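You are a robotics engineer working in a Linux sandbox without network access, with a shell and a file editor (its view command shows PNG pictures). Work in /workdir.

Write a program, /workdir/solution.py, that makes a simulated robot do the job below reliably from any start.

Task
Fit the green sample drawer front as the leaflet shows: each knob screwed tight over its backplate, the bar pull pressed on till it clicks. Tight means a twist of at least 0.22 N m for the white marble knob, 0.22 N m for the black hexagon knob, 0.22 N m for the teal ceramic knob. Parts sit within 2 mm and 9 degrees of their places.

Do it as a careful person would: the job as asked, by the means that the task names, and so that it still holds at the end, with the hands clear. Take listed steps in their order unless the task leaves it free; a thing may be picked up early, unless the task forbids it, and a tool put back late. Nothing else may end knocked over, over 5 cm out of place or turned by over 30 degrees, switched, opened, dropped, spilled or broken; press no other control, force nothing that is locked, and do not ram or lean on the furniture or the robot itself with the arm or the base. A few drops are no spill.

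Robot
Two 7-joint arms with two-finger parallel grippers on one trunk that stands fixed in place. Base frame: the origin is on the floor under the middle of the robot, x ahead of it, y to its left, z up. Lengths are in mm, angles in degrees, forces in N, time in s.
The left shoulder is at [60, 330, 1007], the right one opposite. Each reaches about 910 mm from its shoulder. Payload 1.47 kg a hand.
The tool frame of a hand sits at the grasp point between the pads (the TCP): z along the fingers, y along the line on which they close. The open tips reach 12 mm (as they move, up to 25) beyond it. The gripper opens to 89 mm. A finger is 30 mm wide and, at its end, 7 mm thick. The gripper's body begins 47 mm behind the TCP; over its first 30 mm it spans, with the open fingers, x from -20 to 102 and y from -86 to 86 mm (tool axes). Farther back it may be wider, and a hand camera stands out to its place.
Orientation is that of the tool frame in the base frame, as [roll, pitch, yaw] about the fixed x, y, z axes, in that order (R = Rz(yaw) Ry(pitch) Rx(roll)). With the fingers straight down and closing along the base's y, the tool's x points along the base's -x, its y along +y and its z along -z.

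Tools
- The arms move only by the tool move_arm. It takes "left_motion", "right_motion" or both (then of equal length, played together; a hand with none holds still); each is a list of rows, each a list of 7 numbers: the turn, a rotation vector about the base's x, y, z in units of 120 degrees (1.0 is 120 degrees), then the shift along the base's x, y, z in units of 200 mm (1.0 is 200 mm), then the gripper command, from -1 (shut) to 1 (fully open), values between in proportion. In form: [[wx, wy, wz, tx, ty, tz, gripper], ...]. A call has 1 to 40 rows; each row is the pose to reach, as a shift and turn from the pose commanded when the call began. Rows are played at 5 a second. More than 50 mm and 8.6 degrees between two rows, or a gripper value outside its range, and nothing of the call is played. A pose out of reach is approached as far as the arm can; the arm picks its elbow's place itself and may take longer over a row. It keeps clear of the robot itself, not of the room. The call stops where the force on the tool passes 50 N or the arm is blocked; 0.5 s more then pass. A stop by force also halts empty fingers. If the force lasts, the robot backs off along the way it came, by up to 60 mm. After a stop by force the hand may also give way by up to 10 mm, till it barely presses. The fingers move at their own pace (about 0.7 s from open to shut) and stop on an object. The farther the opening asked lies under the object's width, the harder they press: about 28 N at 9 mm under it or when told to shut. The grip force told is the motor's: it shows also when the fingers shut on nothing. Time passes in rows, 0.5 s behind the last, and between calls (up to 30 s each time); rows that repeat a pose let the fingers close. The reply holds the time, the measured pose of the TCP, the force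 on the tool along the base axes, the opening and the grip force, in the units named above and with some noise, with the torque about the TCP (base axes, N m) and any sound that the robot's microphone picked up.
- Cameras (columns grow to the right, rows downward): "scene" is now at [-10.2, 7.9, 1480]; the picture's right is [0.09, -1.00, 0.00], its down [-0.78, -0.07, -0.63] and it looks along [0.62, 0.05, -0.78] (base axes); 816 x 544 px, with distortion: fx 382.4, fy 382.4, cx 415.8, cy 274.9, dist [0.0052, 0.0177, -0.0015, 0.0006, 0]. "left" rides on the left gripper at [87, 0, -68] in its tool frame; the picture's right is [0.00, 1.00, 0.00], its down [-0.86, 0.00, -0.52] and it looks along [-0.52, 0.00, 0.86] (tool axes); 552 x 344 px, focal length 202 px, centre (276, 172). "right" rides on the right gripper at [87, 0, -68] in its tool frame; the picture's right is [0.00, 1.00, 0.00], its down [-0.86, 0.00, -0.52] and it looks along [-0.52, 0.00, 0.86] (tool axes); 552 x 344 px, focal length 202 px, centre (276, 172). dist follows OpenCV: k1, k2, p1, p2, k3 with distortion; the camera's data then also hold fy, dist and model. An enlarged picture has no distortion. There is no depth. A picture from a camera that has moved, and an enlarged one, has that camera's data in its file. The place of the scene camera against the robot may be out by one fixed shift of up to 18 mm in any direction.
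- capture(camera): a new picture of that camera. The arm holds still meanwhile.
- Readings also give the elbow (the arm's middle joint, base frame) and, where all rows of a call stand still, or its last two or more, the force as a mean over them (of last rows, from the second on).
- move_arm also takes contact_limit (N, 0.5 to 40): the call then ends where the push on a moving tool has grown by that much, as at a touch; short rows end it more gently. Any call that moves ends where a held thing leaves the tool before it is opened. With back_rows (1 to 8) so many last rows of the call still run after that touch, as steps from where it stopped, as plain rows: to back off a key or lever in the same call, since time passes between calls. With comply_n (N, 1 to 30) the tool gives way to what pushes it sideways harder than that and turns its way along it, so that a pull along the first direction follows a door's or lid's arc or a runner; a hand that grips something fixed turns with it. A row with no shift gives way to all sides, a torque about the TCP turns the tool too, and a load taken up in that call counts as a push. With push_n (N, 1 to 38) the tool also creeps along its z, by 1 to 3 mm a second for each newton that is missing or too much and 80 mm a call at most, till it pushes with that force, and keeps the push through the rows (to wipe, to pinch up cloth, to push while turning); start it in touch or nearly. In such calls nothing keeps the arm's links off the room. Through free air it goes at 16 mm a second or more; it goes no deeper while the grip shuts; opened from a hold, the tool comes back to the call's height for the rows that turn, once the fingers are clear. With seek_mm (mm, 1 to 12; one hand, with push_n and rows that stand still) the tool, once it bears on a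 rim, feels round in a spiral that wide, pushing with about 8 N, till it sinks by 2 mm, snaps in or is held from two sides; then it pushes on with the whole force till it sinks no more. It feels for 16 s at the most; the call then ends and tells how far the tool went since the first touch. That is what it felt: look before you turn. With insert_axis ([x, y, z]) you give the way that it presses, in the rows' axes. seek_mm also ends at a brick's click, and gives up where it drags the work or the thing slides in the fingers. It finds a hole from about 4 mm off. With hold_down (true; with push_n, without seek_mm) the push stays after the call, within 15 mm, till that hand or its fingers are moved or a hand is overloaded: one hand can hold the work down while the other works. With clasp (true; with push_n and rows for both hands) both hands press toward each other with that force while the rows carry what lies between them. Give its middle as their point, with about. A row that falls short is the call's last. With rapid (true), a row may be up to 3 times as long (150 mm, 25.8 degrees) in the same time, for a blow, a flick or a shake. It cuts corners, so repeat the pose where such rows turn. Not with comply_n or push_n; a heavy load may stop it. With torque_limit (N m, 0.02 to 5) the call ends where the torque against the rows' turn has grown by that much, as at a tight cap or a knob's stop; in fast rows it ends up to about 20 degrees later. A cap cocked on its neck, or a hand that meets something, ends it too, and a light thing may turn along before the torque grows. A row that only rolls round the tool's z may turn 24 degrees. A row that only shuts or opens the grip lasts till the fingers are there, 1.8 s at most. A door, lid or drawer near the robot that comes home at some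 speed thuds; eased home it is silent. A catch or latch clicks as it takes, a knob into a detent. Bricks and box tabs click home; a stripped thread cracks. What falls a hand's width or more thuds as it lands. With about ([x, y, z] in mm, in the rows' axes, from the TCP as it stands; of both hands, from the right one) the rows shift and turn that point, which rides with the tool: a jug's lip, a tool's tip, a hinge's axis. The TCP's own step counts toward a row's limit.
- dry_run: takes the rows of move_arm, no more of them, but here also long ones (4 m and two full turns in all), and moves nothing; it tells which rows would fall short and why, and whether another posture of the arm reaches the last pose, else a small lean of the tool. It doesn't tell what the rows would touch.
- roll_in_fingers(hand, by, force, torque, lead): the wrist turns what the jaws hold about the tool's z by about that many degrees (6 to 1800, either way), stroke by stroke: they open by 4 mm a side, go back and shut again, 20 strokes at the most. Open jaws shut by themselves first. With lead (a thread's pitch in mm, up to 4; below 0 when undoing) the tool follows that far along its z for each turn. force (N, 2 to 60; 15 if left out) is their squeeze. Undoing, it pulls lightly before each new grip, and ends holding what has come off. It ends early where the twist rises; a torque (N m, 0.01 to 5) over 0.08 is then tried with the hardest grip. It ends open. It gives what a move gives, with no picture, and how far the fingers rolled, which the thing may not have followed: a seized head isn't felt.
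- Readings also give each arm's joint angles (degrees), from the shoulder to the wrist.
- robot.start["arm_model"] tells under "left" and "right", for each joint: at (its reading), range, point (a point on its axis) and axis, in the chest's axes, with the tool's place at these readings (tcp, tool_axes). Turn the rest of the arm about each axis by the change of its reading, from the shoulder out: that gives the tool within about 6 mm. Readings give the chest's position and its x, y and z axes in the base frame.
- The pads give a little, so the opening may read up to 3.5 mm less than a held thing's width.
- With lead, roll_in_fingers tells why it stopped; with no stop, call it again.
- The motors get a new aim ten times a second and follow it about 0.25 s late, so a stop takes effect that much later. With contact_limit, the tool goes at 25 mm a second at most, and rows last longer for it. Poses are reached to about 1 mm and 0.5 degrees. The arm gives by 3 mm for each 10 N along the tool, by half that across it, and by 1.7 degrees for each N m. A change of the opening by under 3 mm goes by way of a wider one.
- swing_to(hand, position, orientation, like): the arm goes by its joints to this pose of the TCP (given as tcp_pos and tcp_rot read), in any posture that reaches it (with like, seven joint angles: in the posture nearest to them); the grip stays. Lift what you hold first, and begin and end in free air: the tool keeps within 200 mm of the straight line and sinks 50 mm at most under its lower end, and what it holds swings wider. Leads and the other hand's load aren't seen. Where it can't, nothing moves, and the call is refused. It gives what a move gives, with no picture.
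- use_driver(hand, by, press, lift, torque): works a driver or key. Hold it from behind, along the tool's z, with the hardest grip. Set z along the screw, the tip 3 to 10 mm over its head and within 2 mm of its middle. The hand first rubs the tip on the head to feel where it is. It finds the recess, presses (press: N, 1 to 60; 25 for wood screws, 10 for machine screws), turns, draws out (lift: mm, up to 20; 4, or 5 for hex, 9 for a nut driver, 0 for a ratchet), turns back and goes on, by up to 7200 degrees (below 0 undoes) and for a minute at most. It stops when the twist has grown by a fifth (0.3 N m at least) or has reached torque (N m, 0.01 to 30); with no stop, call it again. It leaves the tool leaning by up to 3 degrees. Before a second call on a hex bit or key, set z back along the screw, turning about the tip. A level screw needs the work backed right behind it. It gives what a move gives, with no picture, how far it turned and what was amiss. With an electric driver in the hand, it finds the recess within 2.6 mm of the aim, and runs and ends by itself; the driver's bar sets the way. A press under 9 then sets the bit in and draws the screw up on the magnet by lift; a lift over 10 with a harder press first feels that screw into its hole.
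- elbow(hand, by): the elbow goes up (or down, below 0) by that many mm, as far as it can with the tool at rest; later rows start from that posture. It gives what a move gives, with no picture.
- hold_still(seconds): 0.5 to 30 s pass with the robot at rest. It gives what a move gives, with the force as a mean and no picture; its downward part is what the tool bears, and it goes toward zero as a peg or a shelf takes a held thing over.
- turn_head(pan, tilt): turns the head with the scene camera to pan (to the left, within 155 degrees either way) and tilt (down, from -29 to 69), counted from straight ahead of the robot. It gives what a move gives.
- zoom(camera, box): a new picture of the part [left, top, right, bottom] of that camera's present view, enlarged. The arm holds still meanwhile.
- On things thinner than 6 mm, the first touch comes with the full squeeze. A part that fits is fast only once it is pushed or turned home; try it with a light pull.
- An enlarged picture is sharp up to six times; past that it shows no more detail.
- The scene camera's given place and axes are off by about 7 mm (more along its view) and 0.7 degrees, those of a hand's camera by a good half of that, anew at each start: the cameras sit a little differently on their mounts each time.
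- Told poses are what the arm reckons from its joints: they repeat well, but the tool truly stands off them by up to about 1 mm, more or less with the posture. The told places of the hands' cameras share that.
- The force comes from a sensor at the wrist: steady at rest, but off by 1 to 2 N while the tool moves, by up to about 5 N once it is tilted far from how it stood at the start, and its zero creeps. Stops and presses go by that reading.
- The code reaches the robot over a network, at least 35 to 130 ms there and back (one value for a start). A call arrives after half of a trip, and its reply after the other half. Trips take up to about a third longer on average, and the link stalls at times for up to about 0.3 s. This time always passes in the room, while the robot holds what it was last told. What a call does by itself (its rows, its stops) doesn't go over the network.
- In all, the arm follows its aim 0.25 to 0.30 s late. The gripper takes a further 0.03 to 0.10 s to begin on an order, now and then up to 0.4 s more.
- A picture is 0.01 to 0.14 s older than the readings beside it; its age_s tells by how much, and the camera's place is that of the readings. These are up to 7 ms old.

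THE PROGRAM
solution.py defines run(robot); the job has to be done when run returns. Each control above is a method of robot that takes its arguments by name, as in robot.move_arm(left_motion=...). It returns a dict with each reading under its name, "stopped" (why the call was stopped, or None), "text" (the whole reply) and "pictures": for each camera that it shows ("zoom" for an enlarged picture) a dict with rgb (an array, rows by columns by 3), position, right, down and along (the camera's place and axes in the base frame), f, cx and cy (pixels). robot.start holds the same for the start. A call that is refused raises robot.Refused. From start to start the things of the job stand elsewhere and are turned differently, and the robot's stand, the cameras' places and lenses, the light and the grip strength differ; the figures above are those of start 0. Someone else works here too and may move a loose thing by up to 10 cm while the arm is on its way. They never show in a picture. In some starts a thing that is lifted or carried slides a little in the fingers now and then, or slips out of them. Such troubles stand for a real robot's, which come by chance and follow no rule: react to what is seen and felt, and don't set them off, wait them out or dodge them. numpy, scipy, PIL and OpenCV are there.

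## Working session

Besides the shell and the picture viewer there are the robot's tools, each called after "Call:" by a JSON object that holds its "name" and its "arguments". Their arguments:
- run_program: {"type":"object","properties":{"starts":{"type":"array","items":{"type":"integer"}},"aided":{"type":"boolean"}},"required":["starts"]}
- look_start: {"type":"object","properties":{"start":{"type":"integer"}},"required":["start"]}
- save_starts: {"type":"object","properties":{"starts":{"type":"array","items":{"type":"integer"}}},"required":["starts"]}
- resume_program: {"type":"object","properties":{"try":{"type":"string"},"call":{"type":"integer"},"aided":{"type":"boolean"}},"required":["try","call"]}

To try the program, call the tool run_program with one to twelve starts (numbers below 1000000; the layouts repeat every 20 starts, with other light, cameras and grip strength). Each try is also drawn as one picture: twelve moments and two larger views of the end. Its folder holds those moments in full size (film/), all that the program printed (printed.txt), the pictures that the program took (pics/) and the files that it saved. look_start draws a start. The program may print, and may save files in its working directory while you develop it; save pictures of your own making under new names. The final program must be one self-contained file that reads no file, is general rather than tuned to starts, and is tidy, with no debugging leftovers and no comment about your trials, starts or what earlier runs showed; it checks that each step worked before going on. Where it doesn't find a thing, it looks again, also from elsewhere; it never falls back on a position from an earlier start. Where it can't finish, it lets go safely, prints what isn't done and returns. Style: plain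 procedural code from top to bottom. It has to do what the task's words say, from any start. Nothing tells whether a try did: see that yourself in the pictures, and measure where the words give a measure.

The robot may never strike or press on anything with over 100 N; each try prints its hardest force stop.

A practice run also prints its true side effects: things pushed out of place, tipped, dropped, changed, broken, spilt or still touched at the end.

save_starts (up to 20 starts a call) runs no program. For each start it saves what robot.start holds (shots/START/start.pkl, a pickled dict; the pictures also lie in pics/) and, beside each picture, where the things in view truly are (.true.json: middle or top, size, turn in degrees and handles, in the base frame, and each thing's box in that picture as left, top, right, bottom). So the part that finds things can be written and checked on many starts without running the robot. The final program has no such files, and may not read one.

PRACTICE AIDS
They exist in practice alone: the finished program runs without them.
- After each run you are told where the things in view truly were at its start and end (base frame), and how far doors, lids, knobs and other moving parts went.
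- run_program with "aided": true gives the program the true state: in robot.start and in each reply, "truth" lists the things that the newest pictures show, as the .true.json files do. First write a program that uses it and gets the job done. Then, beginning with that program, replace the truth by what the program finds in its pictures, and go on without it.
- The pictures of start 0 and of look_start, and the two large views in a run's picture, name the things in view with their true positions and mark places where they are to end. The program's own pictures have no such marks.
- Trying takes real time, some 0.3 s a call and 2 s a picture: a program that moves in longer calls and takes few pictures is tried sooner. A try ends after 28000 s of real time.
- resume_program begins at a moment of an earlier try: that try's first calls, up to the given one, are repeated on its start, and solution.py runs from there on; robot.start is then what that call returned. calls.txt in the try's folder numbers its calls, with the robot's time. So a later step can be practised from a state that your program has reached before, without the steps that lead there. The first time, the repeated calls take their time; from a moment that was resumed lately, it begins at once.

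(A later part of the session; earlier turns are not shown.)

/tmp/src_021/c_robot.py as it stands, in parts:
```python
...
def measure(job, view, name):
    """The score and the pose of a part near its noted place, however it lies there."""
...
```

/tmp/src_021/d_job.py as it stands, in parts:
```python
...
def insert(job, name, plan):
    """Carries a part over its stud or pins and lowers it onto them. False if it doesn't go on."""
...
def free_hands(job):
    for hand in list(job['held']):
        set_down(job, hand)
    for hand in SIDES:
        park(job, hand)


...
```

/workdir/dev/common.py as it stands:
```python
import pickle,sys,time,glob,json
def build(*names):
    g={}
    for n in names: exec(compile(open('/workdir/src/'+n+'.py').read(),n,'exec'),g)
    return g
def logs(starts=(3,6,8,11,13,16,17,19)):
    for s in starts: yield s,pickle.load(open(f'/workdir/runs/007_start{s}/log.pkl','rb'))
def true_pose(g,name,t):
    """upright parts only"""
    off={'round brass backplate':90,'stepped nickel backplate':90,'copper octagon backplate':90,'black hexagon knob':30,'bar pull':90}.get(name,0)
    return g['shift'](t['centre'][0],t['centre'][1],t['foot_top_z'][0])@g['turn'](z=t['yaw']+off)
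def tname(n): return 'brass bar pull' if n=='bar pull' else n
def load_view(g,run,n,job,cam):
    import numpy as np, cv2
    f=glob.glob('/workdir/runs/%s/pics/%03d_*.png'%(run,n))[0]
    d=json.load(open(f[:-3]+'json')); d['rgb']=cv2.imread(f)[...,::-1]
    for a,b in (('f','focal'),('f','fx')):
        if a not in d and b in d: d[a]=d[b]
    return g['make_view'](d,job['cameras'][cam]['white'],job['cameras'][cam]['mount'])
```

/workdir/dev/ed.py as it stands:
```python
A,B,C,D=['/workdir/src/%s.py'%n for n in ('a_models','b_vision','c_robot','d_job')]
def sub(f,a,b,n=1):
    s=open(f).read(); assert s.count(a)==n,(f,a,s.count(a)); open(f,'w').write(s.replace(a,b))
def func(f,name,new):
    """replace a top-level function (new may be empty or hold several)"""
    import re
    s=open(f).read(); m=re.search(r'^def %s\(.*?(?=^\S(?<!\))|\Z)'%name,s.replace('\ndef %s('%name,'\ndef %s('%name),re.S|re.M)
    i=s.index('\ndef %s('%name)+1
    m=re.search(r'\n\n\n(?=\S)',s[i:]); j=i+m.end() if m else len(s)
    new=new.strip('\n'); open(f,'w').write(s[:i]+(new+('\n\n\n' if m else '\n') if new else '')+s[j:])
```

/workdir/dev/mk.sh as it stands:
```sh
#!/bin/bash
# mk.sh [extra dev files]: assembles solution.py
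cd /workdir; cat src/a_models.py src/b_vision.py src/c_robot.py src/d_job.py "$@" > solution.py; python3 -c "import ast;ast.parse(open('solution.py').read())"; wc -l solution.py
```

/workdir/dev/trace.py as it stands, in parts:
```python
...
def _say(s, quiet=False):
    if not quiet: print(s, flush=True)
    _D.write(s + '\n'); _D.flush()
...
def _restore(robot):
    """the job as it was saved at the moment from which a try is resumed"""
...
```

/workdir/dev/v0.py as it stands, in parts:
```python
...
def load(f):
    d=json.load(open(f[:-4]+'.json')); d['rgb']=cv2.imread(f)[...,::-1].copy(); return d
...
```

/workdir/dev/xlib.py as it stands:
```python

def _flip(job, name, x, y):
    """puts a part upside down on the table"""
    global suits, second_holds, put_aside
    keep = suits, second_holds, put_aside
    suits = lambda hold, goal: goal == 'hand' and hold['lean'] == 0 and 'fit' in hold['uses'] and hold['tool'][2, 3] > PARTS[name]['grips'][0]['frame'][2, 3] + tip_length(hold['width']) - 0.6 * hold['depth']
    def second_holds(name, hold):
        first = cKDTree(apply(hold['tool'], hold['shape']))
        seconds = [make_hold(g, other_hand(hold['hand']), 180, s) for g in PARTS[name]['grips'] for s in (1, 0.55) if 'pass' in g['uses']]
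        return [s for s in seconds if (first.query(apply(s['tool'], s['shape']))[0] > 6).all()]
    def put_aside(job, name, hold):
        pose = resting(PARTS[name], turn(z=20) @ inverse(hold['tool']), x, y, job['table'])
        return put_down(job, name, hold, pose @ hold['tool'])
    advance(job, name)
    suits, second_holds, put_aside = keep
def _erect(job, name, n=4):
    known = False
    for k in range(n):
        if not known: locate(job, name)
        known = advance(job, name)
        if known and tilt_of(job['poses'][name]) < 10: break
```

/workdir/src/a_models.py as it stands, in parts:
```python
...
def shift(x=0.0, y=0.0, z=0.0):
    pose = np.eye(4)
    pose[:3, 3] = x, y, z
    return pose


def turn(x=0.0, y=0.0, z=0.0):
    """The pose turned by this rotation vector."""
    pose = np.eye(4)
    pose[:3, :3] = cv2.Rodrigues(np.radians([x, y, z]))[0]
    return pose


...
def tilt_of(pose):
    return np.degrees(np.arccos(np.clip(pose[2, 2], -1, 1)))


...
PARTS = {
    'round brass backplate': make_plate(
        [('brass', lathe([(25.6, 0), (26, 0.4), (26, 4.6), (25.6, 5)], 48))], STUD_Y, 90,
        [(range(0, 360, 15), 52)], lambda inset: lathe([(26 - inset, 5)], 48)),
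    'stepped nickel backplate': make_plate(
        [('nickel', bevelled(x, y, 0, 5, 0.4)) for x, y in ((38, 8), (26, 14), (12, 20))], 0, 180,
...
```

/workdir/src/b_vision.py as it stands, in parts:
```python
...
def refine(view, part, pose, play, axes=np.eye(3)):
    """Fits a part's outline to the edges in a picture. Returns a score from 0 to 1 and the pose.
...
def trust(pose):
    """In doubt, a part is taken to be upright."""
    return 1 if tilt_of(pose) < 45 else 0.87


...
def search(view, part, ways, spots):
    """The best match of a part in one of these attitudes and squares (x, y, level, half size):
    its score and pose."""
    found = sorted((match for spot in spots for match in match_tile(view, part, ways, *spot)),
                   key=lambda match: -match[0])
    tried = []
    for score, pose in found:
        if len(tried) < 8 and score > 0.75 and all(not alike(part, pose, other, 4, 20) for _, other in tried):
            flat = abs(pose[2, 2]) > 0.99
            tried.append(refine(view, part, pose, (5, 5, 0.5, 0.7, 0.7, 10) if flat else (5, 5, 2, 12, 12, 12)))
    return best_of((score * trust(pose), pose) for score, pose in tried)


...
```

```bash
cd /workdir; for r in runs/015_start* runs/012_start* runs/01[6-9]* runs/020*; do echo -n "$r:$(ls $r/pics | wc -l) "; done; echo; ls runs/015_start4/pics | head -50 | tr '\n' ' '; df -h /workdir /tmp | tail -2
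cat > dev/looks.py <<'EOF'
"""recorded look_at views: yields (run, time, name, cam, job, view, line)"""
import re,glob,json,pickle,numpy as np
from common import *
def looks(g,pattern):
    for d in sorted(glob.glob('/workdir/runs/'+pattern)):
        run=d.split('/')[-1]
        fs=sorted(glob.glob(d+'/job_*.pkl')); 
        if not fs: continue
        js={j:np.array(json.load(open(j))['position']) for j in glob.glob(d+'/pics/*_zoom.json')}
        if not js: continue
        last=None
        for l in open(d+'/detail.txt'):
            if l.startswith('      .'): last=l
            if ' look_at ' in l and last:
                t=float(l[1:5]); f=[f for f in fs if float(f[-11:-4])<=t]
                if not f: continue
                job=pickle.load(open(f[-1],'rb'))
                name=next(n for n in g['PARTS'] if n.startswith(l.split('look_at ')[1][:6].strip()))
                cam='left' if re.search(r'^\s+\. \S+ \S+ l ',last) else 'right'
                pos=eval(re.search(r'pos (\[.*?\])',last).group(1)); rot=eval(re.search(r'rot (\[.*?\])',last).group(1))
                P=g['hand_pose'](dict(readings={cam+'_tcp_pos':pos,cam+'_tcp_rot':rot}),cam); eye=(P@job['cameras'][cam]['pose'])[:3,3]
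                j=min(js,key=lambda j:np.linalg.norm(js[j]-eye))
                if np.linalg.norm(js[j]-eye)>1.5 or name not in job['poses']: continue
                num=int(j.split('/')[-1].split('_')[0])
                yield run,t,name,cam,job,load_view(g,run,num,job,cam),l.strip(),num
EOF
cat > dev/t18.py <<'EOF'
import sys; sys.path.insert(0,'/workdir/dev')
from looks import *
g=build('a_models','b_vision','c_robot','d_job'); globals().update(g)
for run,t,name,cam,job,v,l,num in looks(g,sys.argv[1]):
    part=PARTS[name]
    if part['kind']!='plate': continue
    s,p=measure(job,v,name)
    if p is None: print(run,num,name[:6],'none'); continue
    q=p@shift(z=2.5)@turn(x=180)@shift(z=-2.5)
    s2,q=refine(v,part,q,(5,5,6,15,15,15))
    print(run,num,name[:6],'best %.2f tilt %.0f other %.2f'%(s,tilt_of(p),s2*trust(q)), '| was',re.findall(r' (\d\.\d\d) ',l)[:1],re.findall(r'tilt (\S+)',l),flush=True)
EOF
(python3 dev/t18.py '015_*' > /tmp/a.txt &  python3 dev/t18.py '0[12][06-9]_*' > /tmp/b.txt; wait); cat /tmp/a.txt /tmp/b.txt
```

```text
runs/015_start10:114 runs/015_start11:236 runs/015_start13:64 runs/015_start15:104 runs/015_start17:128 runs/015_start19:130 runs/015_start2:144 runs/015_start4:292 runs/015_start6:114 runs/015_start8:190 runs/012_start1:150 runs/012_start11:82 runs/012_start12:170 runs/012_start14:130 runs/012_start16:104 runs/012_start17:202 runs/012_start18:114 runs/012_start2:122 runs/012_start4:144 runs/012_start5:126 runs/012_start7:126 runs/012_start9:108 runs/016_start4:18 runs/017_start4:6 runs/018_start4:220 runs/019_start8:24 runs/020_start19:128 
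000_left.json 000_left.png 000_right.json 000_right.png 000_scene.json 000_scene.png 005_scene.json 005_scene.png 006_zoom.json 006_zoom.png 007_zoom.json 007_zoom.png 008_zoom.json 008_zoom.png 009_zoom.json 009_zoom.png 012_left.json 012_left.png 016_left.json 016_left.png 019_left.json 019_left.png 023_left.json 023_left.png 026_left.json 026_left.png 030_left.json 030_left.png 047_right.json 047_right.png 051_right.json 051_right.png 054_right.json 054_right.png 058_right.json 058_right.png 061_right.json 061_right.png 065_right.json 065_right.png 068_right.json 068_right.png 072_right.json 072_right.png 075_right.json 075_right.png 079_right.json 079_right.png 082_right.json 082_right.png /dev/vda        252G  2.7G   79G   4% /
/dev/vda        252G  2.7G   79G   4% /
015_start10 86 round  best 0.93 tilt 0 other 0.81 | was ['0.96'] ['0.2/0']
015_start10 124 steppe best 0.88 tilt 0 other 0.67 | was ['0.88'] ['0.6/0']
015_start10 155 copper best 0.97 tilt 0 other 0.82 | was ['0.97'] ['0.5/0']
015_start11 87 round  best 0.96 tilt 0 other 0.82 | was ['0.96'] ['0.1/0']
015_start11 130 steppe best 0.92 tilt 0 other 0.80 | was ['0.92'] ['0.3/0']
015_start11 157 steppe best 0.79 tilt 1 other 0.77 | was ['0.91'] ['1.8/0']
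015_start11 208 copper best 0.98 tilt 0 other 0.81 | was ['0.97'] ['0.1/0']
015_start11 227 copper best 0.91 tilt 0 other 0.72 | was ['0.89'] ['0.1/0']
015_start11 262 copper best 0.92 tilt 0 other 0.75 | was ['0.91'] ['0.1/0']
015_start11 303 copper best 0.92 tilt 0 other 0.74 | was ['0.91'] ['0.1/0']
015_start11 338 copper best 0.91 tilt 0 other 0.73 | was ['0.90'] ['0.1/0']
015_start11 372 copper best 0.92 tilt 0 other 0.74 | was ['0.92'] ['0.0/0']
015_start11 338 copper best 0.91 tilt 0 other 0.73 | was ['0.90'] ['0.1/0']
015_start11 372 copper best 0.92 tilt 0 other 0.74 | was ['0.91'] ['0.1/0']
015_start11 476 copper best 0.91 tilt 0 other 0.73 | was ['0.91'] ['0.0/0']
015_start11 577 copper best 0.91 tilt 0 other 0.72 | was ['0.91'] ['0.0/0']
015_start11 338 copper best 0.91 tilt 0 other 0.73 | was ['0.92'] ['0.1/0']
015_start11 577 copper best 0.91 tilt 0 other 0.72 | was ['0.90'] ['0.2/0']
015_start11 615 copper best 0.92 tilt 0 other 0.74 | was ['0.91'] ['0.2/0']
015_start15 85 round  best 0.97 tilt 0 other 0.83 | was ['0.97'] ['0.1/0']
015_start15 116 steppe best 0.91 tilt 0 other 0.76 | was ['0.91'] ['0.0/0']
015_start15 140 copper best 0.94 tilt 0 other 0.81 | was ['0.93'] ['0.3/0']
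015_start17 86 round  best 0.94 tilt 0 other 0.83 | was ['0.97'] ['0.5/0']
015_start17 123 steppe best 0.90 tilt 0 other 0.76 | was ['0.91'] ['0.4/0']
015_start17 159 steppe best 0.75 tilt 1 other 0.69 | was ['0.86'] ['0.7/0']
015_start17 190 copper best 0.96 tilt 1 other 0.83 | was ['0.97'] ['0.8/0']
015_start19 85 round  best 0.93 tilt 0 other 0.81 | was ['0.96'] ['0.2/0']
015_start19 125 round  best 0.82 tilt 0 other 0.78 | was ['0.93'] ['0.3/0']
015_start19 154 steppe best 0.87 tilt 0 other 0.71 | was ['0.88'] ['0.2/0']
015_start19 183 copper best 0.96 tilt 0 other 0.80 | was ['0.96'] ['0.2/0']
015_start2 109 round  best 0.97 tilt 0 other 0.83 | was ['0.97'] ['0.1/0']
015_start2 133 steppe best 0.91 tilt 0 other 0.80 | was ['0.91'] ['0.3/0']
015_start2 158 copper best 0.95 tilt 0 other 0.80 | was ['0.94'] ['0.1/0']
015_start2 183 copper best 0.93 tilt 0 other 0.78 | was ['0.93'] ['0.2/0']
015_start2 218 copper best 0.81 tilt 1 other 0.70 | was ['0.46'] ['0.2/0']
015_start2 230 copper best 0.78 tilt 0 other 0.66 | was ['0.38'] ['179.1/0']
015_start4 107 round  best 0.97 tilt 0 other 0.83 | was ['0.97'] ['0.0/0']
015_start4 144 round  best 0.84 tilt 0 other 0.82 | was ['0.96'] ['0.0/0']
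015_start4 174 steppe best 0.90 tilt 0 other 0.74 | was ['0.90'] ['0.3/0']
015_start4 197 steppe best 0.76 tilt 169 other 0.37 | was ['0.64'] ['178.7/169']
015_start4 216 steppe best 0.41 tilt 119 other 0.66 | was ['0.85'] ['118.6/180']
015_start4 234 steppe best 0.73 tilt 179 other 0.29 | was ['0.71'] ['175.5/180']
015_start4 252 steppe best 0.73 tilt 179 other 0.28 | was ['0.69'] ['171.9/180']
015_start4 269 steppe best 0.71 tilt 179 other 0.28 | was ['0.69'] ['176.2/180']
015_start4 290 steppe best 0.72 tilt 179 other 0.27 | was ['0.67'] ['179.5/180']
015_start4 303 steppe best 0.77 tilt 179 other 0.32 | was ['0.63'] ['172.6/180']
015_start4 323 steppe best 0.73 tilt 179 other 0.28 | was ['0.70'] ['174.2/180']
015_start4 344 steppe best 0.72 tilt 179 other 0.26 | was ['0.70'] ['177.3/180']
015_start4 364 steppe best 0.71 tilt 179 other 0.27 | was ['0.67'] ['175.3/180']
015_start4 384 steppe best 0.77 tilt 180 other 0.33 | was ['0.62'] ['175.6/180']
015_start4 404 steppe best 0.71 tilt 179 other 0.27 | was ['0.68'] ['172.3/180']
015_start4 424 steppe best 0.72 tilt 179 other 0.28 | was ['0.66'] ['175.7/180']
015_start4 444 steppe best 0.73 tilt 180 other 0.29 | was ['0.67'] ['163.1/180']
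015_start4 461 steppe best 0.39 tilt 127 other 0.13 | was ['0.82'] ['127.0/90']
015_start4 483 steppe best 0.00 tilt 180 other 0.00 | was ['0.00'] ['179.5/90']
015_start4 496 steppe best 0.16 tilt 68 other 0.02 | was ['0.39'] ['0.7/90']
015_start4 508 steppe best 0.40 tilt 69 other 0.59 | was ['0.85'] ['68.8/90']
015_start6 86 round  best 0.93 tilt 0 other 0.82 | was ['0.96'] ['0.2/0']
015_start6 110 round  best 0.80 tilt 1 other 0.76 | was ['0.94'] ['0.2/0']
015_start6 133 steppe best 0.91 tilt 0 other 0.79 | was ['0.91'] ['0.2/0']
015_start6 154 copper best 0.96 tilt 0 other 0.81 | was ['0.96'] ['0.4/0']
015_start6 179 copper best 0.91 tilt 0 other 0.72 | was ['0.92'] ['0.1/0']
015_start8 87 round  best 0.97 tilt 0 other 0.84 | was ['0.97'] ['0.1/0']
015_start8 117 steppe best 0.89 tilt 0 other 0.72 | was ['0.89'] ['0.2/0']
015_start8 140 copper best 0.97 tilt 0 other 0.83 | was ['0.97'] ['0.1/0']
016_start4 235 steppe best 0.73 tilt 179 other 0.29 | was ['0.71'] ['172.8/180']
016_start4 268 steppe best 0.91 tilt 0 other 0.79 | was ['0.91'] ['0.5/0']
016_start4 303 steppe best 0.91 tilt 0 other 0.79 | was ['0.91'] ['0.7/0']
016_start4 268 steppe best 0.91 tilt 0 other 0.79 | was ['0.91'] ['0.6/0']
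018_start4 235 steppe best 0.73 tilt 180 other 0.30 | was ['0.72'] ['172.7/180']
018_start4 268 steppe best 0.92 tilt 0 other 0.79 | was ['0.92'] ['0.3/0']
018_start4 275 steppe best 0.91 tilt 0 other 0.80 | was ['0.91'] ['0.1/0']
018_start4 297 steppe best 0.87 tilt 0 other 0.72 | was ['0.87'] ['0.1/0']
020_start19 87 round  best 0.96 tilt 0 other 0.81 | was ['0.96'] ['0.1/0']
020_start19 147 round  best 0.80 tilt 180 other 0.40 | was ['0.89'] ['179.1/180']
020_start19 293 steppe best 0.89 tilt 0 other 0.72 | was ['0.89'] ['0.3/0']
020_start19 349 steppe best 0.68 tilt 179 other 0.29 | was ['0.64'] ['175.7/180']
020_start19 368 steppe best 0.71 tilt 179 other 0.33 | was ['0.64'] ['171.6/180']
020_start19 390 steppe best 0.69 tilt 179 other 0.24 | was ['0.58'] ['179.7/180']
```

```bash
cd /workdir; cat dev/mont.py | head -20; python3 dev/mont.py /tmp/m.png 3 552 $(for n in 197 216 234 461 496 508; do ls runs/015_start4/pics/${n}_zoom.png; done); grep -n "steppe" runs/015_start4/detail.txt | cut -c1-200 | sed -n 1,40p
```

```text
import sys
from PIL import Image, ImageDraw
def mont(files,out,cols=3,w=552):
    ims=[Image.open(f).convert('RGB') for f in files]
    ims=[i.resize((w,int(i.height*w/i.width))) for i in ims]
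    h=max(i.height for i in ims)
    W=Image.new('RGB',(cols*w,h*((len(ims)+cols-1)//cols)))
    for j,i in enumerate(ims):
        ImageDraw.Draw(i).text((3,3),'/'.join(files[j].split('/')[-3:]),fill=(255,0,255))
        W.paste(i,((j%cols)*w,(j//cols)*h))
    W.save(out)
if __name__=='__main__':
    mont(sys.argv[4:],sys.argv[1],int(sys.argv[2]),int(sys.argv[3]))
134:[ 230  0.8] look_at steppe left 0.90 [662.8 496.5 754. ] err [-1.2  1.5 -1. ] tilt 0.3/0 yaw 0.5
156:[ 270 15.3] look_at steppe left 0.64 [656.5 313.8 757.5] err [-0.6  1.9  2. ] tilt 178.7/169 yaw 0.5
173:[ 325 13.3] look_at steppe left 0.85 [620.3 354.8 774.2] err [74.5 32.8 30.5] tilt 118.6/180 yaw -12.8
189:[ 373 11.0] look_at steppe left 0.71 [546.3 324.3 744.1] err [-1.9  2.2 -0.9] tilt 175.5/180 yaw 0.7
206:[ 421  2.9] look_at steppe left 0.69 [496.  354.1 742.6] err [-2.1  1.8 -2.4] tilt 171.9/180 yaw 1.1
223:[ 461  3.1] look_at steppe left 0.69 [444.  323.5 744. ] err [-3.1  1.5 -1. ] tilt 176.2/180 yaw 0.1
240:[ 505  3.2] look_at steppe None 0.67 [389.5 324.6 743.9] err [ 1.5  2.6 -1.1] tilt 179.5/180 yaw -0.0
247:[ 534  3.3] look_at steppe left 0.63 [387.7 324.  746.2] err [-0.2  1.7  1.2] tilt 172.6/180 yaw -0.0
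264:[ 580  3.3] look_at steppe left 0.70 [428.3 346.2 743.5] err [-1.8  1.9 -1.4] tilt 174.2/180 yaw 0.9
281:[ 624  3.2] look_at steppe left 0.70 [370.4 361.  743.8] err [-1.5  1.1 -1.2] tilt 177.3/180 yaw 0.0
298:[ 666  3.3] look_at steppe left 0.67 [342.4 310.6 744. ] err [-2.7  0.7 -1. ] tilt 175.3/180 yaw -0.8
315:[ 711  3.4] look_at steppe left 0.62 [391.8 299.8 743.8] err [-1.1  2.7 -1.1] tilt 175.6/180 yaw 0.4
332:[ 758  3.3] look_at steppe left 0.68 [404.6 355.6 740.9] err [-2.6  1.3 -4. ] tilt 172.3/180 yaw 0.2
349:[ 802  3.3] look_at steppe left 0.66 [350.1 339.4 744. ] err [-3.   1.5 -1. ] tilt 175.7/180 yaw -1.4
366:[ 847  3.6] look_at steppe left 0.67 [366.4 289.2 745.8] err [-0.8  1.5  0.9] tilt 163.1/180 yaw 2.0
384:[ 880  6.3] look_at steppe left 0.82 [540.5 196.9 785.5] err [-28.5 -24.1  -0. ] tilt 127.0/90 yaw -69.5
402:[ 925  0.2] look_at steppe None 0.00 [832.4 238.  765.3] err [261.4  17.  -21.2] tilt 179.5/90 yaw 63.1
410:[ 952 17.9] look_at steppe None 0.39 [828.5 198.7 753.1] err [257.5 -22.2 -28.4] tilt 0.7/90 yaw -87.6
418:[ 998 17.7] look_at steppe left 0.85 [805.9 189.8 787.4] err [237.2 -31.3   4.3] tilt 68.8/90 yaw -7.4
```

View /tmp/m.png

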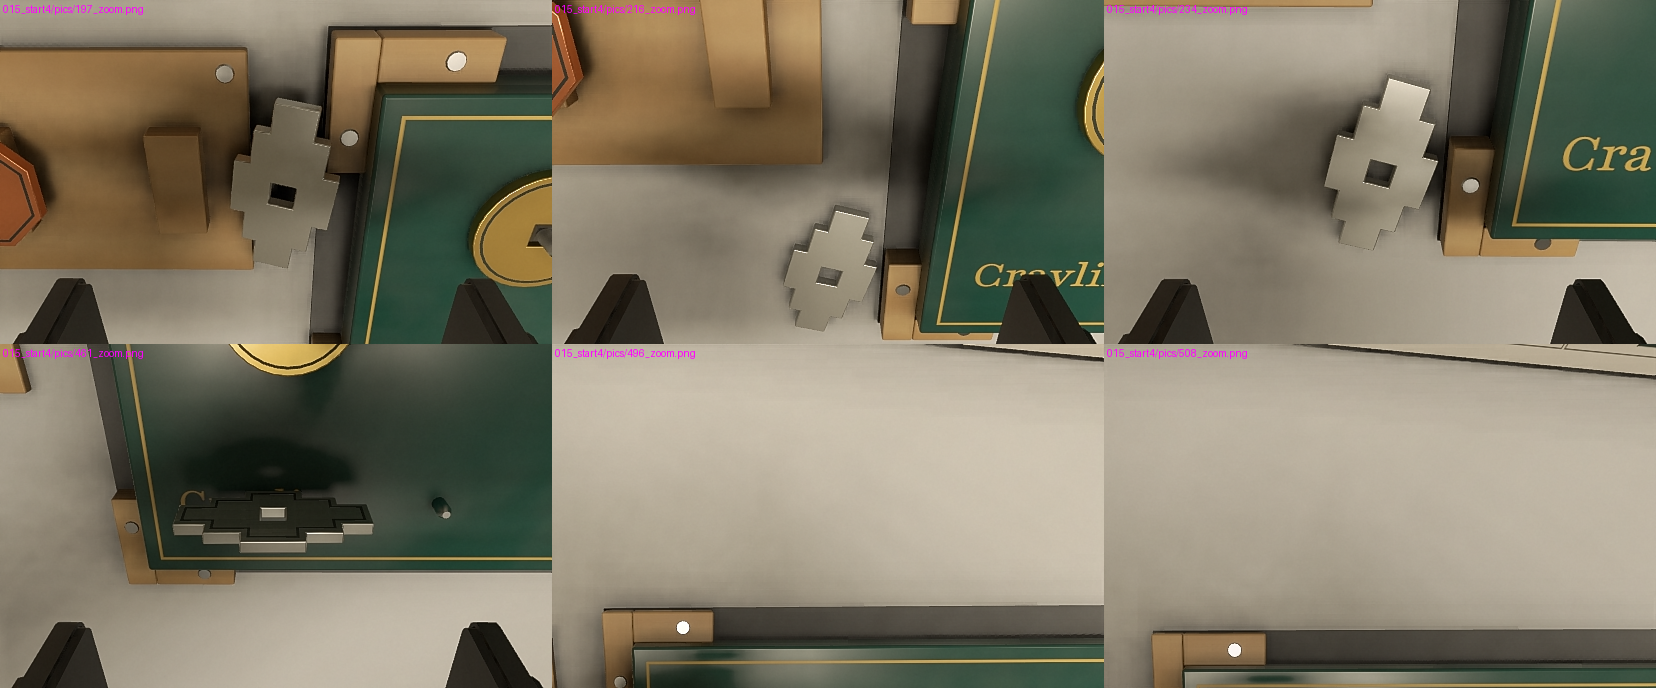

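```bash
cd /workdir; cat > /tmp/e.py <<'EOF'
import sys; sys.path.insert(0,'/workdir/dev')
from ed import *
func(B,'trust','''
def trust(part, pose):
    """In doubt, a part is taken to be upright; a plate's plain underside fits its top as well."""
    return 1 if tilt_of(pose) < 45 else 0.8 if part['kind'] == 'plate' else 0.87
''')
sub(B,'score * trust(pose)','score * trust(part, pose)')
sub(C,'score * trust(pose)','score * trust(part, pose)')
EOF
python3 /tmp/e.py; sed -i 's/trust(q)/trust(part,q)/' dev/t18.py
cat > dev/x3.py <<'EOF'

_RESUME = '015_start19'
def run(robot):
    job = _restore(robot); job['setbacks'] = []
    for name, x, y in (('stepped nickel backplate', 420, 80), ('copper octagon backplate', 430, -120), ('white marble knob', 420, -60), ('bar pull', 430, -200)):
        _say('=== flip ' + name); _flip(job, name, x, y)
        _say('=== erect ' + name); _erect(job, name)
    free_hands(job)
    print(' ' * 2500)
EOF
dev/mk.sh dev/trace.py dev/xlib.py dev/x3.py
```

```text
1682 solution.py
```

Call:
{"name": "resume_program", "arguments": {"try": "015_start19", "call": 63, "aided": true}}

```text
start 19: the program ran to its end; ended at 788 s after 390 calls; force stops 0; side effects: none; picture: runs/021_start19/film.png
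truly, at the start (base frame, mm): round brass backplate middle [660.0, 353.0, 757.0], turned -90.0 degrees; stepped nickel backplate middle [660.0, 497.0, 757.0], turned -88.0 degrees; copper octagon backplate middle [660.0, 425.0, 757.0], turned -90.0 degrees; white marble knob middle [660.0, -235.0, 755.0], turned 118.0 degrees; black hexagon knob middle [551.0, -364.0, 756.0], turned -63.0 degrees; teal ceramic knob middle [664.0, -142.0, 756.0], turned -84.0 degrees; brass bar pull middle [515.0, -226.0, 756.0], turned -106.0 degrees
truly, at the end (base frame, mm): round brass backplate middle [660.0, 353.0, 757.0], turned -90.0 degrees; stepped nickel backplate middle [591.0, -21.0, 766.0], turned -140.0 degrees; copper octagon backplate middle [590.0, 100.0, 766.0], turned 5.0 degrees; white marble knob middle [472.0, 181.0, 755.0], turned 82.0 degrees; black hexagon knob middle [551.0, -364.0, 756.0], turned -63.0 degrees; teal ceramic knob middle [664.0, -142.0, 756.0], turned -84.0 degrees; brass bar pull middle [470.0, 80.0, 756.0], turned 90.0 degrees
```

```bash
cd /workdir; cut -c1-210 runs/021_start19/printed.txt | grep -v '^ *$'
```

```text
[  92  0.0] swing_home left
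[  94  0.0] swing_home right
=== flip stepped nickel backplate
[ 100  0.8] look_at steppe left 0.88 [661.5 496.1 754.5] err [ 1.5 -0.9 -0.5] tilt 0.1/0 yaw 0.3
[ 100  0.1] make_plan left goal=hand lean 0 w 40 cost 14.3 place [490.    0.  869.5] yaw -90 tilt 85
[ 109  0.0] close_on True left w 40 open 40.0 miss [ 0.5  0.1 -0.6]
[ 120  0.0] look_in_hand None 0.94 [ -2.2   0.  -24.9] err [-0.2 -0.5 -0.5] tilt 85.0/85 yaw 0.2
[ 137  0.0] close_on True right w 76 open 76.0 miss [ 0.5 -0.2  0.2]
[ 162  0.0] look_in_hand None 0.89 [ -0.6  -0.  -13.7] err [ 0.1 -0.  -0.4] tilt 179.2/180 yaw -16.4
[ 169  0.1] put_down True [420.1  80.4 744.4]
[ 169  0.6] hand_over True
=== erect stepped nickel backplate
[ 176 11.8] survey 0.91 lf [806.  87.] -7 rack True rou [661 352 754] t0 | ste [420  80 744] t180 | cop [662 424 755] t1 | whi [ 659 -237  739] t0 | bla [ 550 -365  739] t0 | tea [ 664 -143  739] t0 | bar [ 515
[ 194  2.4] look_at steppe left 0.76 [421.1  78.7 746. ] err [ 1.1 -1.3  1. ] tilt 179.2/180 yaw 14.9
[ 194  0.1] make_plan left goal=hand lean -170 w 40 cost 10.6 place [490.    0.  844.5] yaw -90 tilt 85
[ 204  0.0] close_on True left w 40 open 40.0 miss [ 0.1 -0.1  1.1]
[ 214  0.0] look_in_hand None 0.92 [ -2.1  -0.  -22.3] err [ 0.4 -0.8 -0.2] tilt 85.6/86 yaw 0.4
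[ 231  0.0] close_on True right w 76 open 76.0 miss [-0.4  0.   0.1]
[ 247  0.0] swing_home left
[ 259  0.0] look_in_hand None 0.88 [  0.2   0.  -18. ] err [-0.2  0.4 -0.8] tilt 0.4/0 yaw 0.0
[ 265  0.1] put_down True [590.9 -20.6 763.4]
[ 265  0.5] hand_over True
=== flip copper octagon backplate
[ 276  0.3] look_at copper left 0.96 [660.8 424.3 754.4] err [ 0.7 -0.7 -0.7] tilt 0.2/0 yaw -0.0
[ 276  0.2] make_plan left goal=hand lean 0 w 50 cost 11.5 place [490.    0.  869.5] yaw -90 tilt 85
[ 284  0.0] close_on True left w 50 open 49.9 miss [-0.4  0.8 -0. ]
[ 296  0.0] look_in_hand None 0.97 [ -1.1   0.  -24. ] err [-0.5 -1.2 -0.8] tilt 84.9/85 yaw -40.2
[ 313  0.0] close_on True right w 50 open 49.9 miss [-0.2  0.1  0.6]
[ 336  0.0] look_in_hand None 0.97 [  0.1   0.  -19.6] err [-0.  -0.1 -1.2] tilt 179.8/180 yaw -29.7
[ 342  0.1] put_down True [ 430.4 -119.2  744.1]
[ 342  0.5] hand_over True
=== erect copper octagon backplate
[ 347  5.1] survey 0.91 lf [806.  87.] -7 rack True rou [661 353 754] t0 | ste [591 -21 764] t0 | cop [ 430 -119  744] t179 | whi [ 659 -237  739] t0 | bla [ 550 -365  739] t0 | tea [ 664 -143  739] t0 | bar [ 
[ 358  0.6] look_at copper right 0.87 [ 431.2 -119.7  744.1] err [ 1.2 -0.7 -0.8] tilt 179.2/180 yaw 34.6
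[ 358  0.2] make_plan right goal=hand lean -180 w 50 cost 9.0 place [490.    0.  869.5] yaw 90 tilt 85
[ 365  0.0] close_on True right w 50 open 49.9 miss [0.6 0.6 0.7]
[ 375  0.0] look_in_hand None 0.97 [ -1.9   0.  -19. ] err [-0.2  0.5 -1.2] tilt 96.3/96 yaw -38.9
[ 390  0.0] close_on True left w 50 open 49.9 miss [0.1 0.3 0.3]
[ 413  0.0] look_in_hand None 0.97 [  0.5   0.  -25.7] err [ 0.5 -0.5 -0.4] tilt 0.1/0 yaw -0.1
[ 419  0.1] put_down True [590.8  99.4 763.5]
[ 419  0.5] hand_over True
=== flip white marble knob
[ 431  0.4] look_at white  right 0.87 [ 660.5 -236.2  739.5] err [ 0.5 -1.2 -0.5] tilt 0.1/0 yaw 0.0
[ 431  1.1] make_plan right goal=hand lean 0 w 34 cost 13.7 place [490.    0.  869.5] yaw 45 tilt 85
[ 440  0.0] close_on True right w 34 open 33.6 miss [0.2 0.4 0.1]
[ 450  0.0] look_in_hand None 0.95 [ -2.   -0.  -41.3] err [-0.  -0.1 -0.1] tilt 84.7/85 yaw 0.0
[ 467  0.0] close_on True left w 22 open 21.1 miss [-0.5 -0.4 -0.3]
[ 491  0.1] look_in_hand None 0.51 [ -0.1   0.  -16.5] err [-0.3 -0.3 -1.3] tilt 176.5/179 yaw 0.0
[ 497  0.1] put_down True [420.4 -60.1 769.7]
[ 497  0.5] hand_over True
=== erect white marble knob
[ 503  5.1] survey 0.91 lf [806.  87.] -7 rack True rou [661 353 754] t0 | ste [592 -21 763] t0 | cop [592  99 763] t1 | whi [421 -60 770] t180 | bla [ 550 -365  739] t0 | tea [ 664 -143  739] t0 | bar [ 515 -2
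[ 514  0.3] look_at white  right 0.88 [422.  -60.4 770.6] err [ 1.  -0.4 -0.4] tilt 179.9/180 yaw 0.0
[ 514  1.1] make_plan right goal=hand lean -180 w 22 cost 13.7 place [490.    0.  869.5] yaw 45 tilt 85
[ 524  0.0] close_on False right w 22 open 40.0 miss [0.3 0.2 0.1]
[ 525  0.0] take False
[ 531 10.5] survey 0.91 lf [806.  87.] -7 rack True rou [662 352 754] t0 | ste [592 -21 763] t0 | cop [592  99 763] t1 | whi [362 -12 770] t180 | bla [ 550 -365  739] t0 | tea [ 664 -143  739] t0 | bar [ 515 -2
[ 548  0.3] look_at white  left 0.90 [362.5 -13.  770.4] err [ 0.5 -1.  -0.6] tilt 180.0/180 yaw 0.0
[ 548  1.0] make_plan left goal=hand lean -180 w 22 cost 13.7 place [490.    0.  869.5] yaw -45 tilt 85
[ 558  0.0] close_on True left w 22 open 22.1 miss [ 0.9 -0.5 -0.3]
[ 569  0.1] look_in_hand None 0.65 [ -2.3   0.1 -14.9] err [-0.6 -0.9 -0.1] tilt 93.4/94 yaw 0.0
[ 587  0.0] close_on True right w 34 open 33.3 miss [ 0.2 -0.2 -0.1]
[ 612  0.0] look_in_hand None 0.92 [  0.2   0.  -43.3] err [-0.3 -0.2 -1. ] tilt 1.3/2 yaw 0.0
[ 618  0.1] put_down True [472.2 180.5 739.3]
[ 618  0.5] hand_over True
=== flip bar pull
[ 625  0.9] look_at bar pu right 0.90 [ 515.8 -226.4  738.9] err [ 0.9 -0.5 -1.1] tilt 0.4/0 yaw -0.4
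[ 625  0.2] make_plan right goal=hand lean 0 w 14 cost 14.2 place [490.    0.  844.5] yaw 90 tilt 85
[ 636  0.0] close_on True right w 14 open 14.1 miss [ 0.2 -0.7  0.4]
[ 645  0.0] look_in_hand None 0.90 [ -0.9   0.3 -50. ] err [ 0.5  1.7 -1.4] tilt 83.5/85 yaw 2.7
[ 661  0.0] close_on True left w 16 open 16.0 miss [ 0.3 -0.5  0.8]
[ 690  0.0] look_in_hand None 0.82 [  0.3  47.9 -15.6] err [ 0.3 -0.2 -0.7] tilt 179.1/179 yaw -42.2
[ 696  0.1] put_down True [ 430.4 -199.9  773.2]
[ 696  0.5] hand_over True
=== erect bar pull
[ 703  6.0] survey 0.79 lf [806.  87.] -7 rack True rou [661 352 754] t0 | ste [592 -21 763] t0 | cop [592  99 763] t1 | whi [473 181 739] t0 | bla [ 550 -365  739] t0 | tea [ 664 -143  739] t0 | bar [ 429 -200
[ 715  0.9] look_at bar pu right 0.80 [ 430.4 -200.2  772.2] err [  1.2   0.7 -10.3] tilt 179.3/179 yaw -1.0
[ 715  0.2] make_plan right goal=hand lean -175 w 16 cost 10.7 place [490.    0.  844.5] yaw 90 tilt 85
[ 723  0.0] close_on True right w 16 open 16.0 miss [0.1 0.6 0.4]
[ 734  0.0] look_in_hand None 0.81 [ -2.3 -48.  -12.8] err [ 0.4 -0.3 -0.7] tilt 88.1/89 yaw -0.5
[ 750  0.0] close_on True left w 14 open 14.1 miss [ 0.5 -0.5  0.1]
[ 775  0.0] look_in_hand None 0.89 [ -1.7  -0.4 -48. ] err [-0.3  0.8 -2.3] tilt 1.9/1 yaw -0.2
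[ 781  0.1] put_down True [470.8  79.8 738.8]
[ 781  0.5] hand_over True
```

```bash
cd /workdir; dev/mk.sh dev/trace.py; cp -r src /tmp/src_022
```

```text
1652 solution.py
```

Call:
{"name": "run_program", "arguments": {"starts": [20,21,22,23,24,25,26,27,28,29,30,31], "aided": true}}

```text
start 20: the program ran to its end; ended at 957 s after 329 calls; force stops 0; side effects: none; picture: runs/022_start20/film.png
truly, at the start (base frame, mm): round brass backplate middle [660.0, 353.0, 757.0], turned -90.0 degrees; stepped nickel backplate middle [661.0, 495.0, 757.0], turned -87.0 degrees; copper octagon backplate middle [660.0, 425.0, 757.0], turned -90.0 degrees; white marble knob middle [809.0, -223.0, 755.0], turned -97.0 degrees; black hexagon knob middle [553.0, -350.0, 756.0], turned 46.0 degrees; teal ceramic knob middle [653.0, -184.0, 756.0], turned -51.0 degrees; brass bar pull middle [569.0, -242.0, 756.0], turned -100.0 degrees; sample drawer front middle [615.0, 100.0, 761.0], turned -90.0 degrees
truly, at the end (base frame, mm): round brass backplate middle [648.0, 215.0, 766.0], turned -90.0 degrees; stepped nickel backplate middle [648.0, 100.0, 766.0], turned -90.0 degrees; copper octagon backplate middle [648.0, -15.0, 766.0], turned -90.0 degrees; white marble knob middle [648.0, 215.0, 784.0], turned -87.0 degrees; black hexagon knob middle [648.0, 100.0, 785.0], turned 31.0 degrees; teal ceramic knob middle [649.0, -15.0, 785.0], turned -77.0 degrees; brass bar pull middle [567.0, 100.0, 781.0], turned -90.0 degrees
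                                                                                                                                                                                                                                                                                                                                                                                                                                                                                                                                                                                                                                                                                                                                                                                                                                                                                                                                                                                                                                                                                                                                                                                                                                                                                                                                                                                                                                                                                                                                                                                                                                                                                                                                                                                                                                                                                                                                                                                                                                                                                                                                                                                                                                                                                                                                                                                                                                                                                                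                                                                                       
END 7 956.7

start 21: the program ran to its end; ended at 1315 s after 483 calls; force stops 0; side effects: none; picture: runs/022_start21/film.png
truly, at the start (base frame, mm): round brass backplate middle [660.0, 253.0, 757.0], turned -90.0 degrees; stepped nickel backplate middle [654.0, 403.0, 757.0], turned -93.0 degrees; copper octagon backplate middle [661.0, 324.0, 757.0], turned -95.0 degrees; white marble knob middle [632.0, -368.0, 755.0], turned -128.0 degrees; black hexagon knob middle [569.0, -461.0, 756.0], turned 12.0 degrees; teal ceramic knob middle [662.0, -297.0, 756.0], turned -61.0 degrees; brass bar pull middle [496.0, -272.0, 756.0], turned 131.0 degrees; sample drawer front middle [615.0, 0.0, 761.0], turned -90.0 degrees
truly, at the end (base frame, mm): round brass backplate middle [650.0, 115.0, 766.0], turned -90.0 degrees; stepped nickel backplate middle [649.0, 0.0, 766.0], turned 90.0 degrees; copper octagon backplate middle [649.0, -115.0, 766.0], turned -90.0 degrees; white marble knob middle [649.0, 115.0, 784.0], turned -144.0 degrees; black hexagon knob middle [649.0, 0.0, 785.0], turned -31.0 degrees; teal ceramic knob middle [649.0, -115.0, 785.0], turned -92.0 degrees; brass bar pull middle [568.0, 0.0, 781.0], turned -90.0 degrees
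                                                                                                                                                                                                                                                                                                                                                                                                                                                                                                                                                                                                                                                                                                                                                                                                                                                                                                                                                                                                                                                                                                                                                                                                                                                                                                                                                                                                                                                                                                                                                                                                                                                                                                                                                                                                                                                                                                                                                                                                                                                                                                                                                                                                                                                                                                                                                                                                                                                                                                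                                                                                      
END 7 1314.9

start 22: the program ran to its end; ended at 1005 s after 366 calls; force stops 0; side effects: none; picture: runs/022_start22/film.png
truly, at the start (base frame, mm): round brass backplate middle [710.0, 303.0, 757.0], turned -90.0 degrees; stepped nickel backplate middle [710.0, 447.0, 757.0], turned -90.0 degrees; copper octagon backplate middle [710.0, 375.0, 757.0], turned -90.0 degrees; white marble knob middle [835.0, -291.0, 755.0], turned -128.0 degrees; black hexagon knob middle [656.0, -348.0, 756.0], turned 71.0 degrees; teal ceramic knob middle [817.0, -168.0, 756.0], turned -103.0 degrees; brass bar pull middle [579.0, -288.0, 756.0], turned -75.0 degrees
truly, at the end (base frame, mm): round brass backplate middle [698.0, 165.0, 766.0], turned -89.0 degrees; stepped nickel backplate middle [698.0, 51.0, 766.0], turned -90.0 degrees; copper octagon backplate middle [698.0, -65.0, 766.0], turned -90.0 degrees; white marble knob middle [698.0, 165.0, 784.0], turned -116.0 degrees; black hexagon knob middle [698.0, 50.0, 785.0], turned 88.0 degrees; teal ceramic knob middle [698.0, -65.0, 785.0], turned -95.0 degrees; brass bar pull middle [617.0, 50.0, 781.0], turned -90.0 degrees
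                                                                                                                                                                                                                                                                                                                                                                                                                                                                                                                                                                                                                                                                                                                                                                                                                                                                                                                                                                                                                                                                                                                                                                                                                                                                                                                                                                                                                                                                                                                                                                                                                                                                                                                                                                                                                                                                                                                                                                                                                                                                                                                                                                                                                                                                                                                                                                                                                                                                                                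                                                                                      
END 7 1005.1

start 23: the program ran to its end; ended at 1224 s after 479 calls; force stops 0; side effects: none; picture: runs/022_start23/film.png
truly, at the start (base frame, mm): round brass backplate middle [660.0, 403.0, 757.0], turned -90.0 degrees; stepped nickel backplate middle [659.0, 543.0, 757.0], turned -85.0 degrees; copper octagon backplate middle [660.0, 475.0, 757.0], turned -90.0 degrees; white marble knob middle [648.0, -190.0, 755.0], turned -118.0 degrees; black hexagon knob middle [550.0, -232.0, 756.0], turned -50.0 degrees; teal ceramic knob middle [653.0, -108.0, 756.0], turned -93.0 degrees; brass bar pull middle [467.0, -137.0, 756.0], turned -58.0 degrees; sample drawer front middle [615.0, 150.0, 761.0], turned -90.0 degrees
truly, at the end (base frame, mm): round brass backplate middle [649.0, 264.0, 766.0], turned -90.0 degrees; stepped nickel backplate middle [649.0, 149.0, 766.0], turned -90.0 degrees; copper octagon backplate middle [649.0, 34.0, 766.0], turned -90.0 degrees; white marble knob middle [649.0, 264.0, 784.0], turned -121.0 degrees; black hexagon knob middle [649.0, 149.0, 785.0], turned -30.0 degrees; teal ceramic knob middle [649.0, 34.0, 785.0], turned -66.0 degrees; brass bar pull middle [568.0, 150.0, 781.0], turned -90.0 degrees
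                                                                                                                                                                                                                                                                                                                                                                                                                                                                                                                                                                                                                                                                                                                                                                                                                                                                                                                                                                                                                                                                                                                                                                                                                                                                                                                                                                                                                                                                                                                                                                                                                                                                                                                                                                                                                                                                                                                                                                                                                                                                                                                                                                                                                                                                                                                                                                                                                                                                                                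                                                                                      
END 7 1224.0

start 24: the program ran to its end; ended at 1069 s after 381 calls; force stops 0; side effects: none; picture: runs/022_start24/film.png
truly, at the start (base frame, mm): round brass backplate middle [660.0, 353.0, 757.0], turned -90.0 degrees; stepped nickel backplate middle [664.0, 495.0, 757.0], turned -91.0 degrees; copper octagon backplate middle [661.0, 430.0, 757.0], turned -91.0 degrees; white marble knob middle [718.0, -241.0, 755.0], turned -156.0 degrees; black hexagon knob middle [588.0, -397.0, 756.0], turned -62.0 degrees; teal ceramic knob middle [574.0, -192.0, 756.0], turned -123.0 degrees; brass bar pull middle [483.0, -101.0, 756.0], turned -77.0 degrees; sample drawer front middle [615.0, 100.0, 761.0], turned -90.0 degrees
truly, at the end (base frame, mm): round brass backplate middle [649.0, 215.0, 766.0], turned -90.0 degrees; stepped nickel backplate middle [649.0, 100.0, 766.0], turned -90.0 degrees; copper octagon backplate middle [648.0, -15.0, 766.0], turned -90.0 degrees; white marble knob middle [648.0, 215.0, 784.0], turned -123.0 degrees; black hexagon knob middle [648.0, 100.0, 785.0], turned -26.0 degrees; teal ceramic knob middle [648.0, -15.0, 785.0], turned -147.0 degrees; brass bar pull middle [567.0, 100.0, 781.0], turned -90.0 degrees
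                                                                                                                                                                                                                                                                                                                                                                                                                                                                                                                                                                                                                                                                                                                                                                                                                                                                                                                                                                                                                                                                                                                                                                                                                                                                                                                                                                                                                                                                                                                                                                                                                                                                                                                                                                                                                                                                                                                                                                                                                                                                                                                                                                                                                                                                                                                                                                                                                                                                                                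                                                                                      
END 7 1068.8

start 25: the program ran to its end; ended at 913 s after 319 calls; force stops 0; side effects: none; picture: runs/022_start25/film.png
truly, at the start (base frame, mm): round brass backplate middle [610.0, 303.0, 757.0], turned -90.0 degrees; stepped nickel backplate middle [611.0, 444.0, 757.0], turned -94.0 degrees; copper octagon backplate middle [610.0, 375.0, 757.0], turned -90.0 degrees; white marble knob middle [528.0, -338.0, 755.0], turned -79.0 degrees; black hexagon knob middle [749.0, -349.0, 756.0], turned -3.0 degrees; teal ceramic knob middle [617.0, -252.0, 756.0], turned -112.0 degrees; brass bar pull middle [406.0, -200.0, 756.0], turned -79.0 degrees; sample drawer front middle [565.0, 50.0, 761.0], turned -90.0 degrees
truly, at the end (base frame, mm): round brass backplate middle [597.0, 164.0, 766.0], turned -90.0 degrees; stepped nickel backplate middle [597.0, 49.0, 766.0], turned -90.0 degrees; copper octagon backplate middle [597.0, -66.0, 766.0], turned -91.0 degrees; white marble knob middle [597.0, 164.0, 784.0], turned -69.0 degrees; black hexagon knob middle [597.0, 49.0, 785.0], turned -34.0 degrees; teal ceramic knob middle [597.0, -66.0, 785.0], turned -137.0 degrees; brass bar pull middle [516.0, 49.0, 781.0], turned -90.0 degrees
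                                                                                                                                                                                                                                                                                                                                                                                                                                                                                                                                                                                                                                                                                                                                                                                                                                                                                                                                                                                                                                                                                                                                                                                                                                                                                                                                                                                                                                                                                                                                                                                                                                                                                                                                                                                                                                                                                                                                                                                                                                                                                                                                                                                                                                                                                                                                                                                                                                                                                                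                                                                                       
END 7 913.0

start 26: the program ran to its end; ended at 952 s after 339 calls; force stops 0; side effects: none; picture: runs/022_start26/film.png
truly, at the start (base frame, mm): round brass backplate middle [660.0, 253.0, 757.0], turned -90.0 degrees; stepped nickel backplate middle [664.0, 391.0, 757.0], turned -92.0 degrees; copper octagon backplate middle [660.0, 325.0, 757.0], turned -90.0 degrees; white marble knob middle [656.0, -322.0, 755.0], turned -117.0 degrees; black hexagon knob middle [584.0, -390.0, 756.0], turned -123.0 degrees; teal ceramic knob middle [694.0, -235.0, 756.0], turned 116.0 degrees; brass bar pull middle [444.0, -233.0, 756.0], turned -129.0 degrees; sample drawer front middle [615.0, 0.0, 761.0], turned -90.0 degrees
truly, at the end (base frame, mm): round brass backplate middle [649.0, 115.0, 766.0], turned -90.0 degrees; stepped nickel backplate middle [649.0, 0.0, 766.0], turned -90.0 degrees; copper octagon backplate middle [648.0, -115.0, 766.0], turned -90.0 degrees; white marble knob middle [649.0, 115.0, 784.0], turned -99.0 degrees; black hexagon knob middle [648.0, 0.0, 785.0], turned -151.0 degrees; teal ceramic knob middle [648.0, -115.0, 785.0], turned 93.0 degrees; brass bar pull middle [567.0, 0.0, 781.0], turned -90.0 degrees
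                                                                                                                                                                                                                                                                                                                                                                                                                                                                                                                                                                                                                                                                                                                                                                                                                                                                                                                                                                                                                                                                                                                                                                                                                                                                                                                                                                                                                                                                                                                                                                                                                                                                                                                                                                                                                                                                                                                                                                                                                                                                                                                                                                                                                                                                                                                                                                                                                                                                                                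                                                                                       
END 7 952.3

start 27: the program ran to its end; ended at 1048 s after 386 calls; force stops 0; side effects: none; picture: runs/022_start27/film.png
truly, at the start (base frame, mm): round brass backplate middle [660.0, 303.0, 757.0], turned -90.0 degrees; stepped nickel backplate middle [660.0, 443.0, 757.0], turned -89.0 degrees; copper octagon backplate middle [660.0, 375.0, 757.0], turned -90.0 degrees; white marble knob middle [755.0, -171.0, 755.0], turned -79.0 degrees; black hexagon knob middle [566.0, -270.0, 756.0], turned 82.0 degrees; teal ceramic knob middle [774.0, -105.0, 756.0], turned -96.0 degrees; brass bar pull middle [519.0, -207.0, 756.0], turned 173.0 degrees; sample drawer front middle [615.0, 50.0, 761.0], turned -90.0 degrees
truly, at the end (base frame, mm): round brass backplate middle [648.0, 165.0, 766.0], turned -90.0 degrees; stepped nickel backplate middle [647.0, 51.0, 766.0], turned -90.0 degrees; copper octagon backplate middle [648.0, -64.0, 766.0], turned -90.0 degrees; white marble knob middle [647.0, 166.0, 784.0], turned -65.0 degrees; black hexagon knob middle [647.0, 51.0, 785.0], turned 29.0 degrees; teal ceramic knob middle [647.0, -64.0, 785.0], turned -83.0 degrees; brass bar pull middle [566.0, 51.0, 781.0], turned -90.0 degrees
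                                                                                                                                                                                                                                                                                                                                                                                                                                                                                                                                                                                                                                                                                                                                                                                                                                                                                                                                                                                                                                                                                                                                                                                                                                                                                                                                                                                                                                                                                                                                                                                                                                                                                                                                                                                                                                                                                                                                                                                                                                                                                                                                                                                                                                                                                                                                                                                                                                                                                                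                                                                                      
END 7 1048.2

start 28: the program ran to its end; ended at 944 s after 325 calls; force stops 0; side effects: none; picture: runs/022_start28/film.png
truly, at the start (base frame, mm): round brass backplate middle [660.0, 353.0, 757.0], turned -90.0 degrees; stepped nickel backplate middle [659.0, 502.0, 757.0], turned -91.0 degrees; copper octagon backplate middle [660.0, 425.0, 757.0], turned -90.0 degrees; white marble knob middle [773.0, -198.0, 755.0], turned -69.0 degrees; black hexagon knob middle [577.0, -394.0, 756.0], turned 145.0 degrees; teal ceramic knob middle [647.0, -191.0, 756.0], turned -80.0 degrees; brass bar pull middle [494.0, -148.0, 756.0], turned -46.0 degrees; sample drawer front middle [615.0, 100.0, 761.0], turned -90.0 degrees
truly, at the end (base frame, mm): round brass backplate middle [648.0, 214.0, 766.0], turned -90.0 degrees; stepped nickel backplate middle [648.0, 100.0, 766.0], turned -90.0 degrees; copper octagon backplate middle [648.0, -16.0, 766.0], turned -90.0 degrees; white marble knob middle [647.0, 215.0, 784.0], turned -69.0 degrees; black hexagon knob middle [647.0, 100.0, 785.0], turned -144.0 degrees; teal ceramic knob middle [647.0, -15.0, 785.0], turned -97.0 degrees; brass bar pull middle [566.0, 100.0, 781.0], turned -90.0 degrees
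                                                                                                                                                                                                                                                                                                                                                                                                                                                                                                                                                                                                                                                                                                                                                                                                                                                                                                                                                                                                                                                                                                                                                                                                                                                                                                                                                                                                                                                                                                                                                                                                                                                                                                                                                                                                                                                                                                                                                                                                                                                                                                                                                                                                                                                                                                                                                                                                                                                                                                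                                                                                       
END 7 944.5

start 29: the program ran to its end; ended at 1475 s after 740 calls; force stops 0; side effects: none; picture: runs/022_start29/film.png
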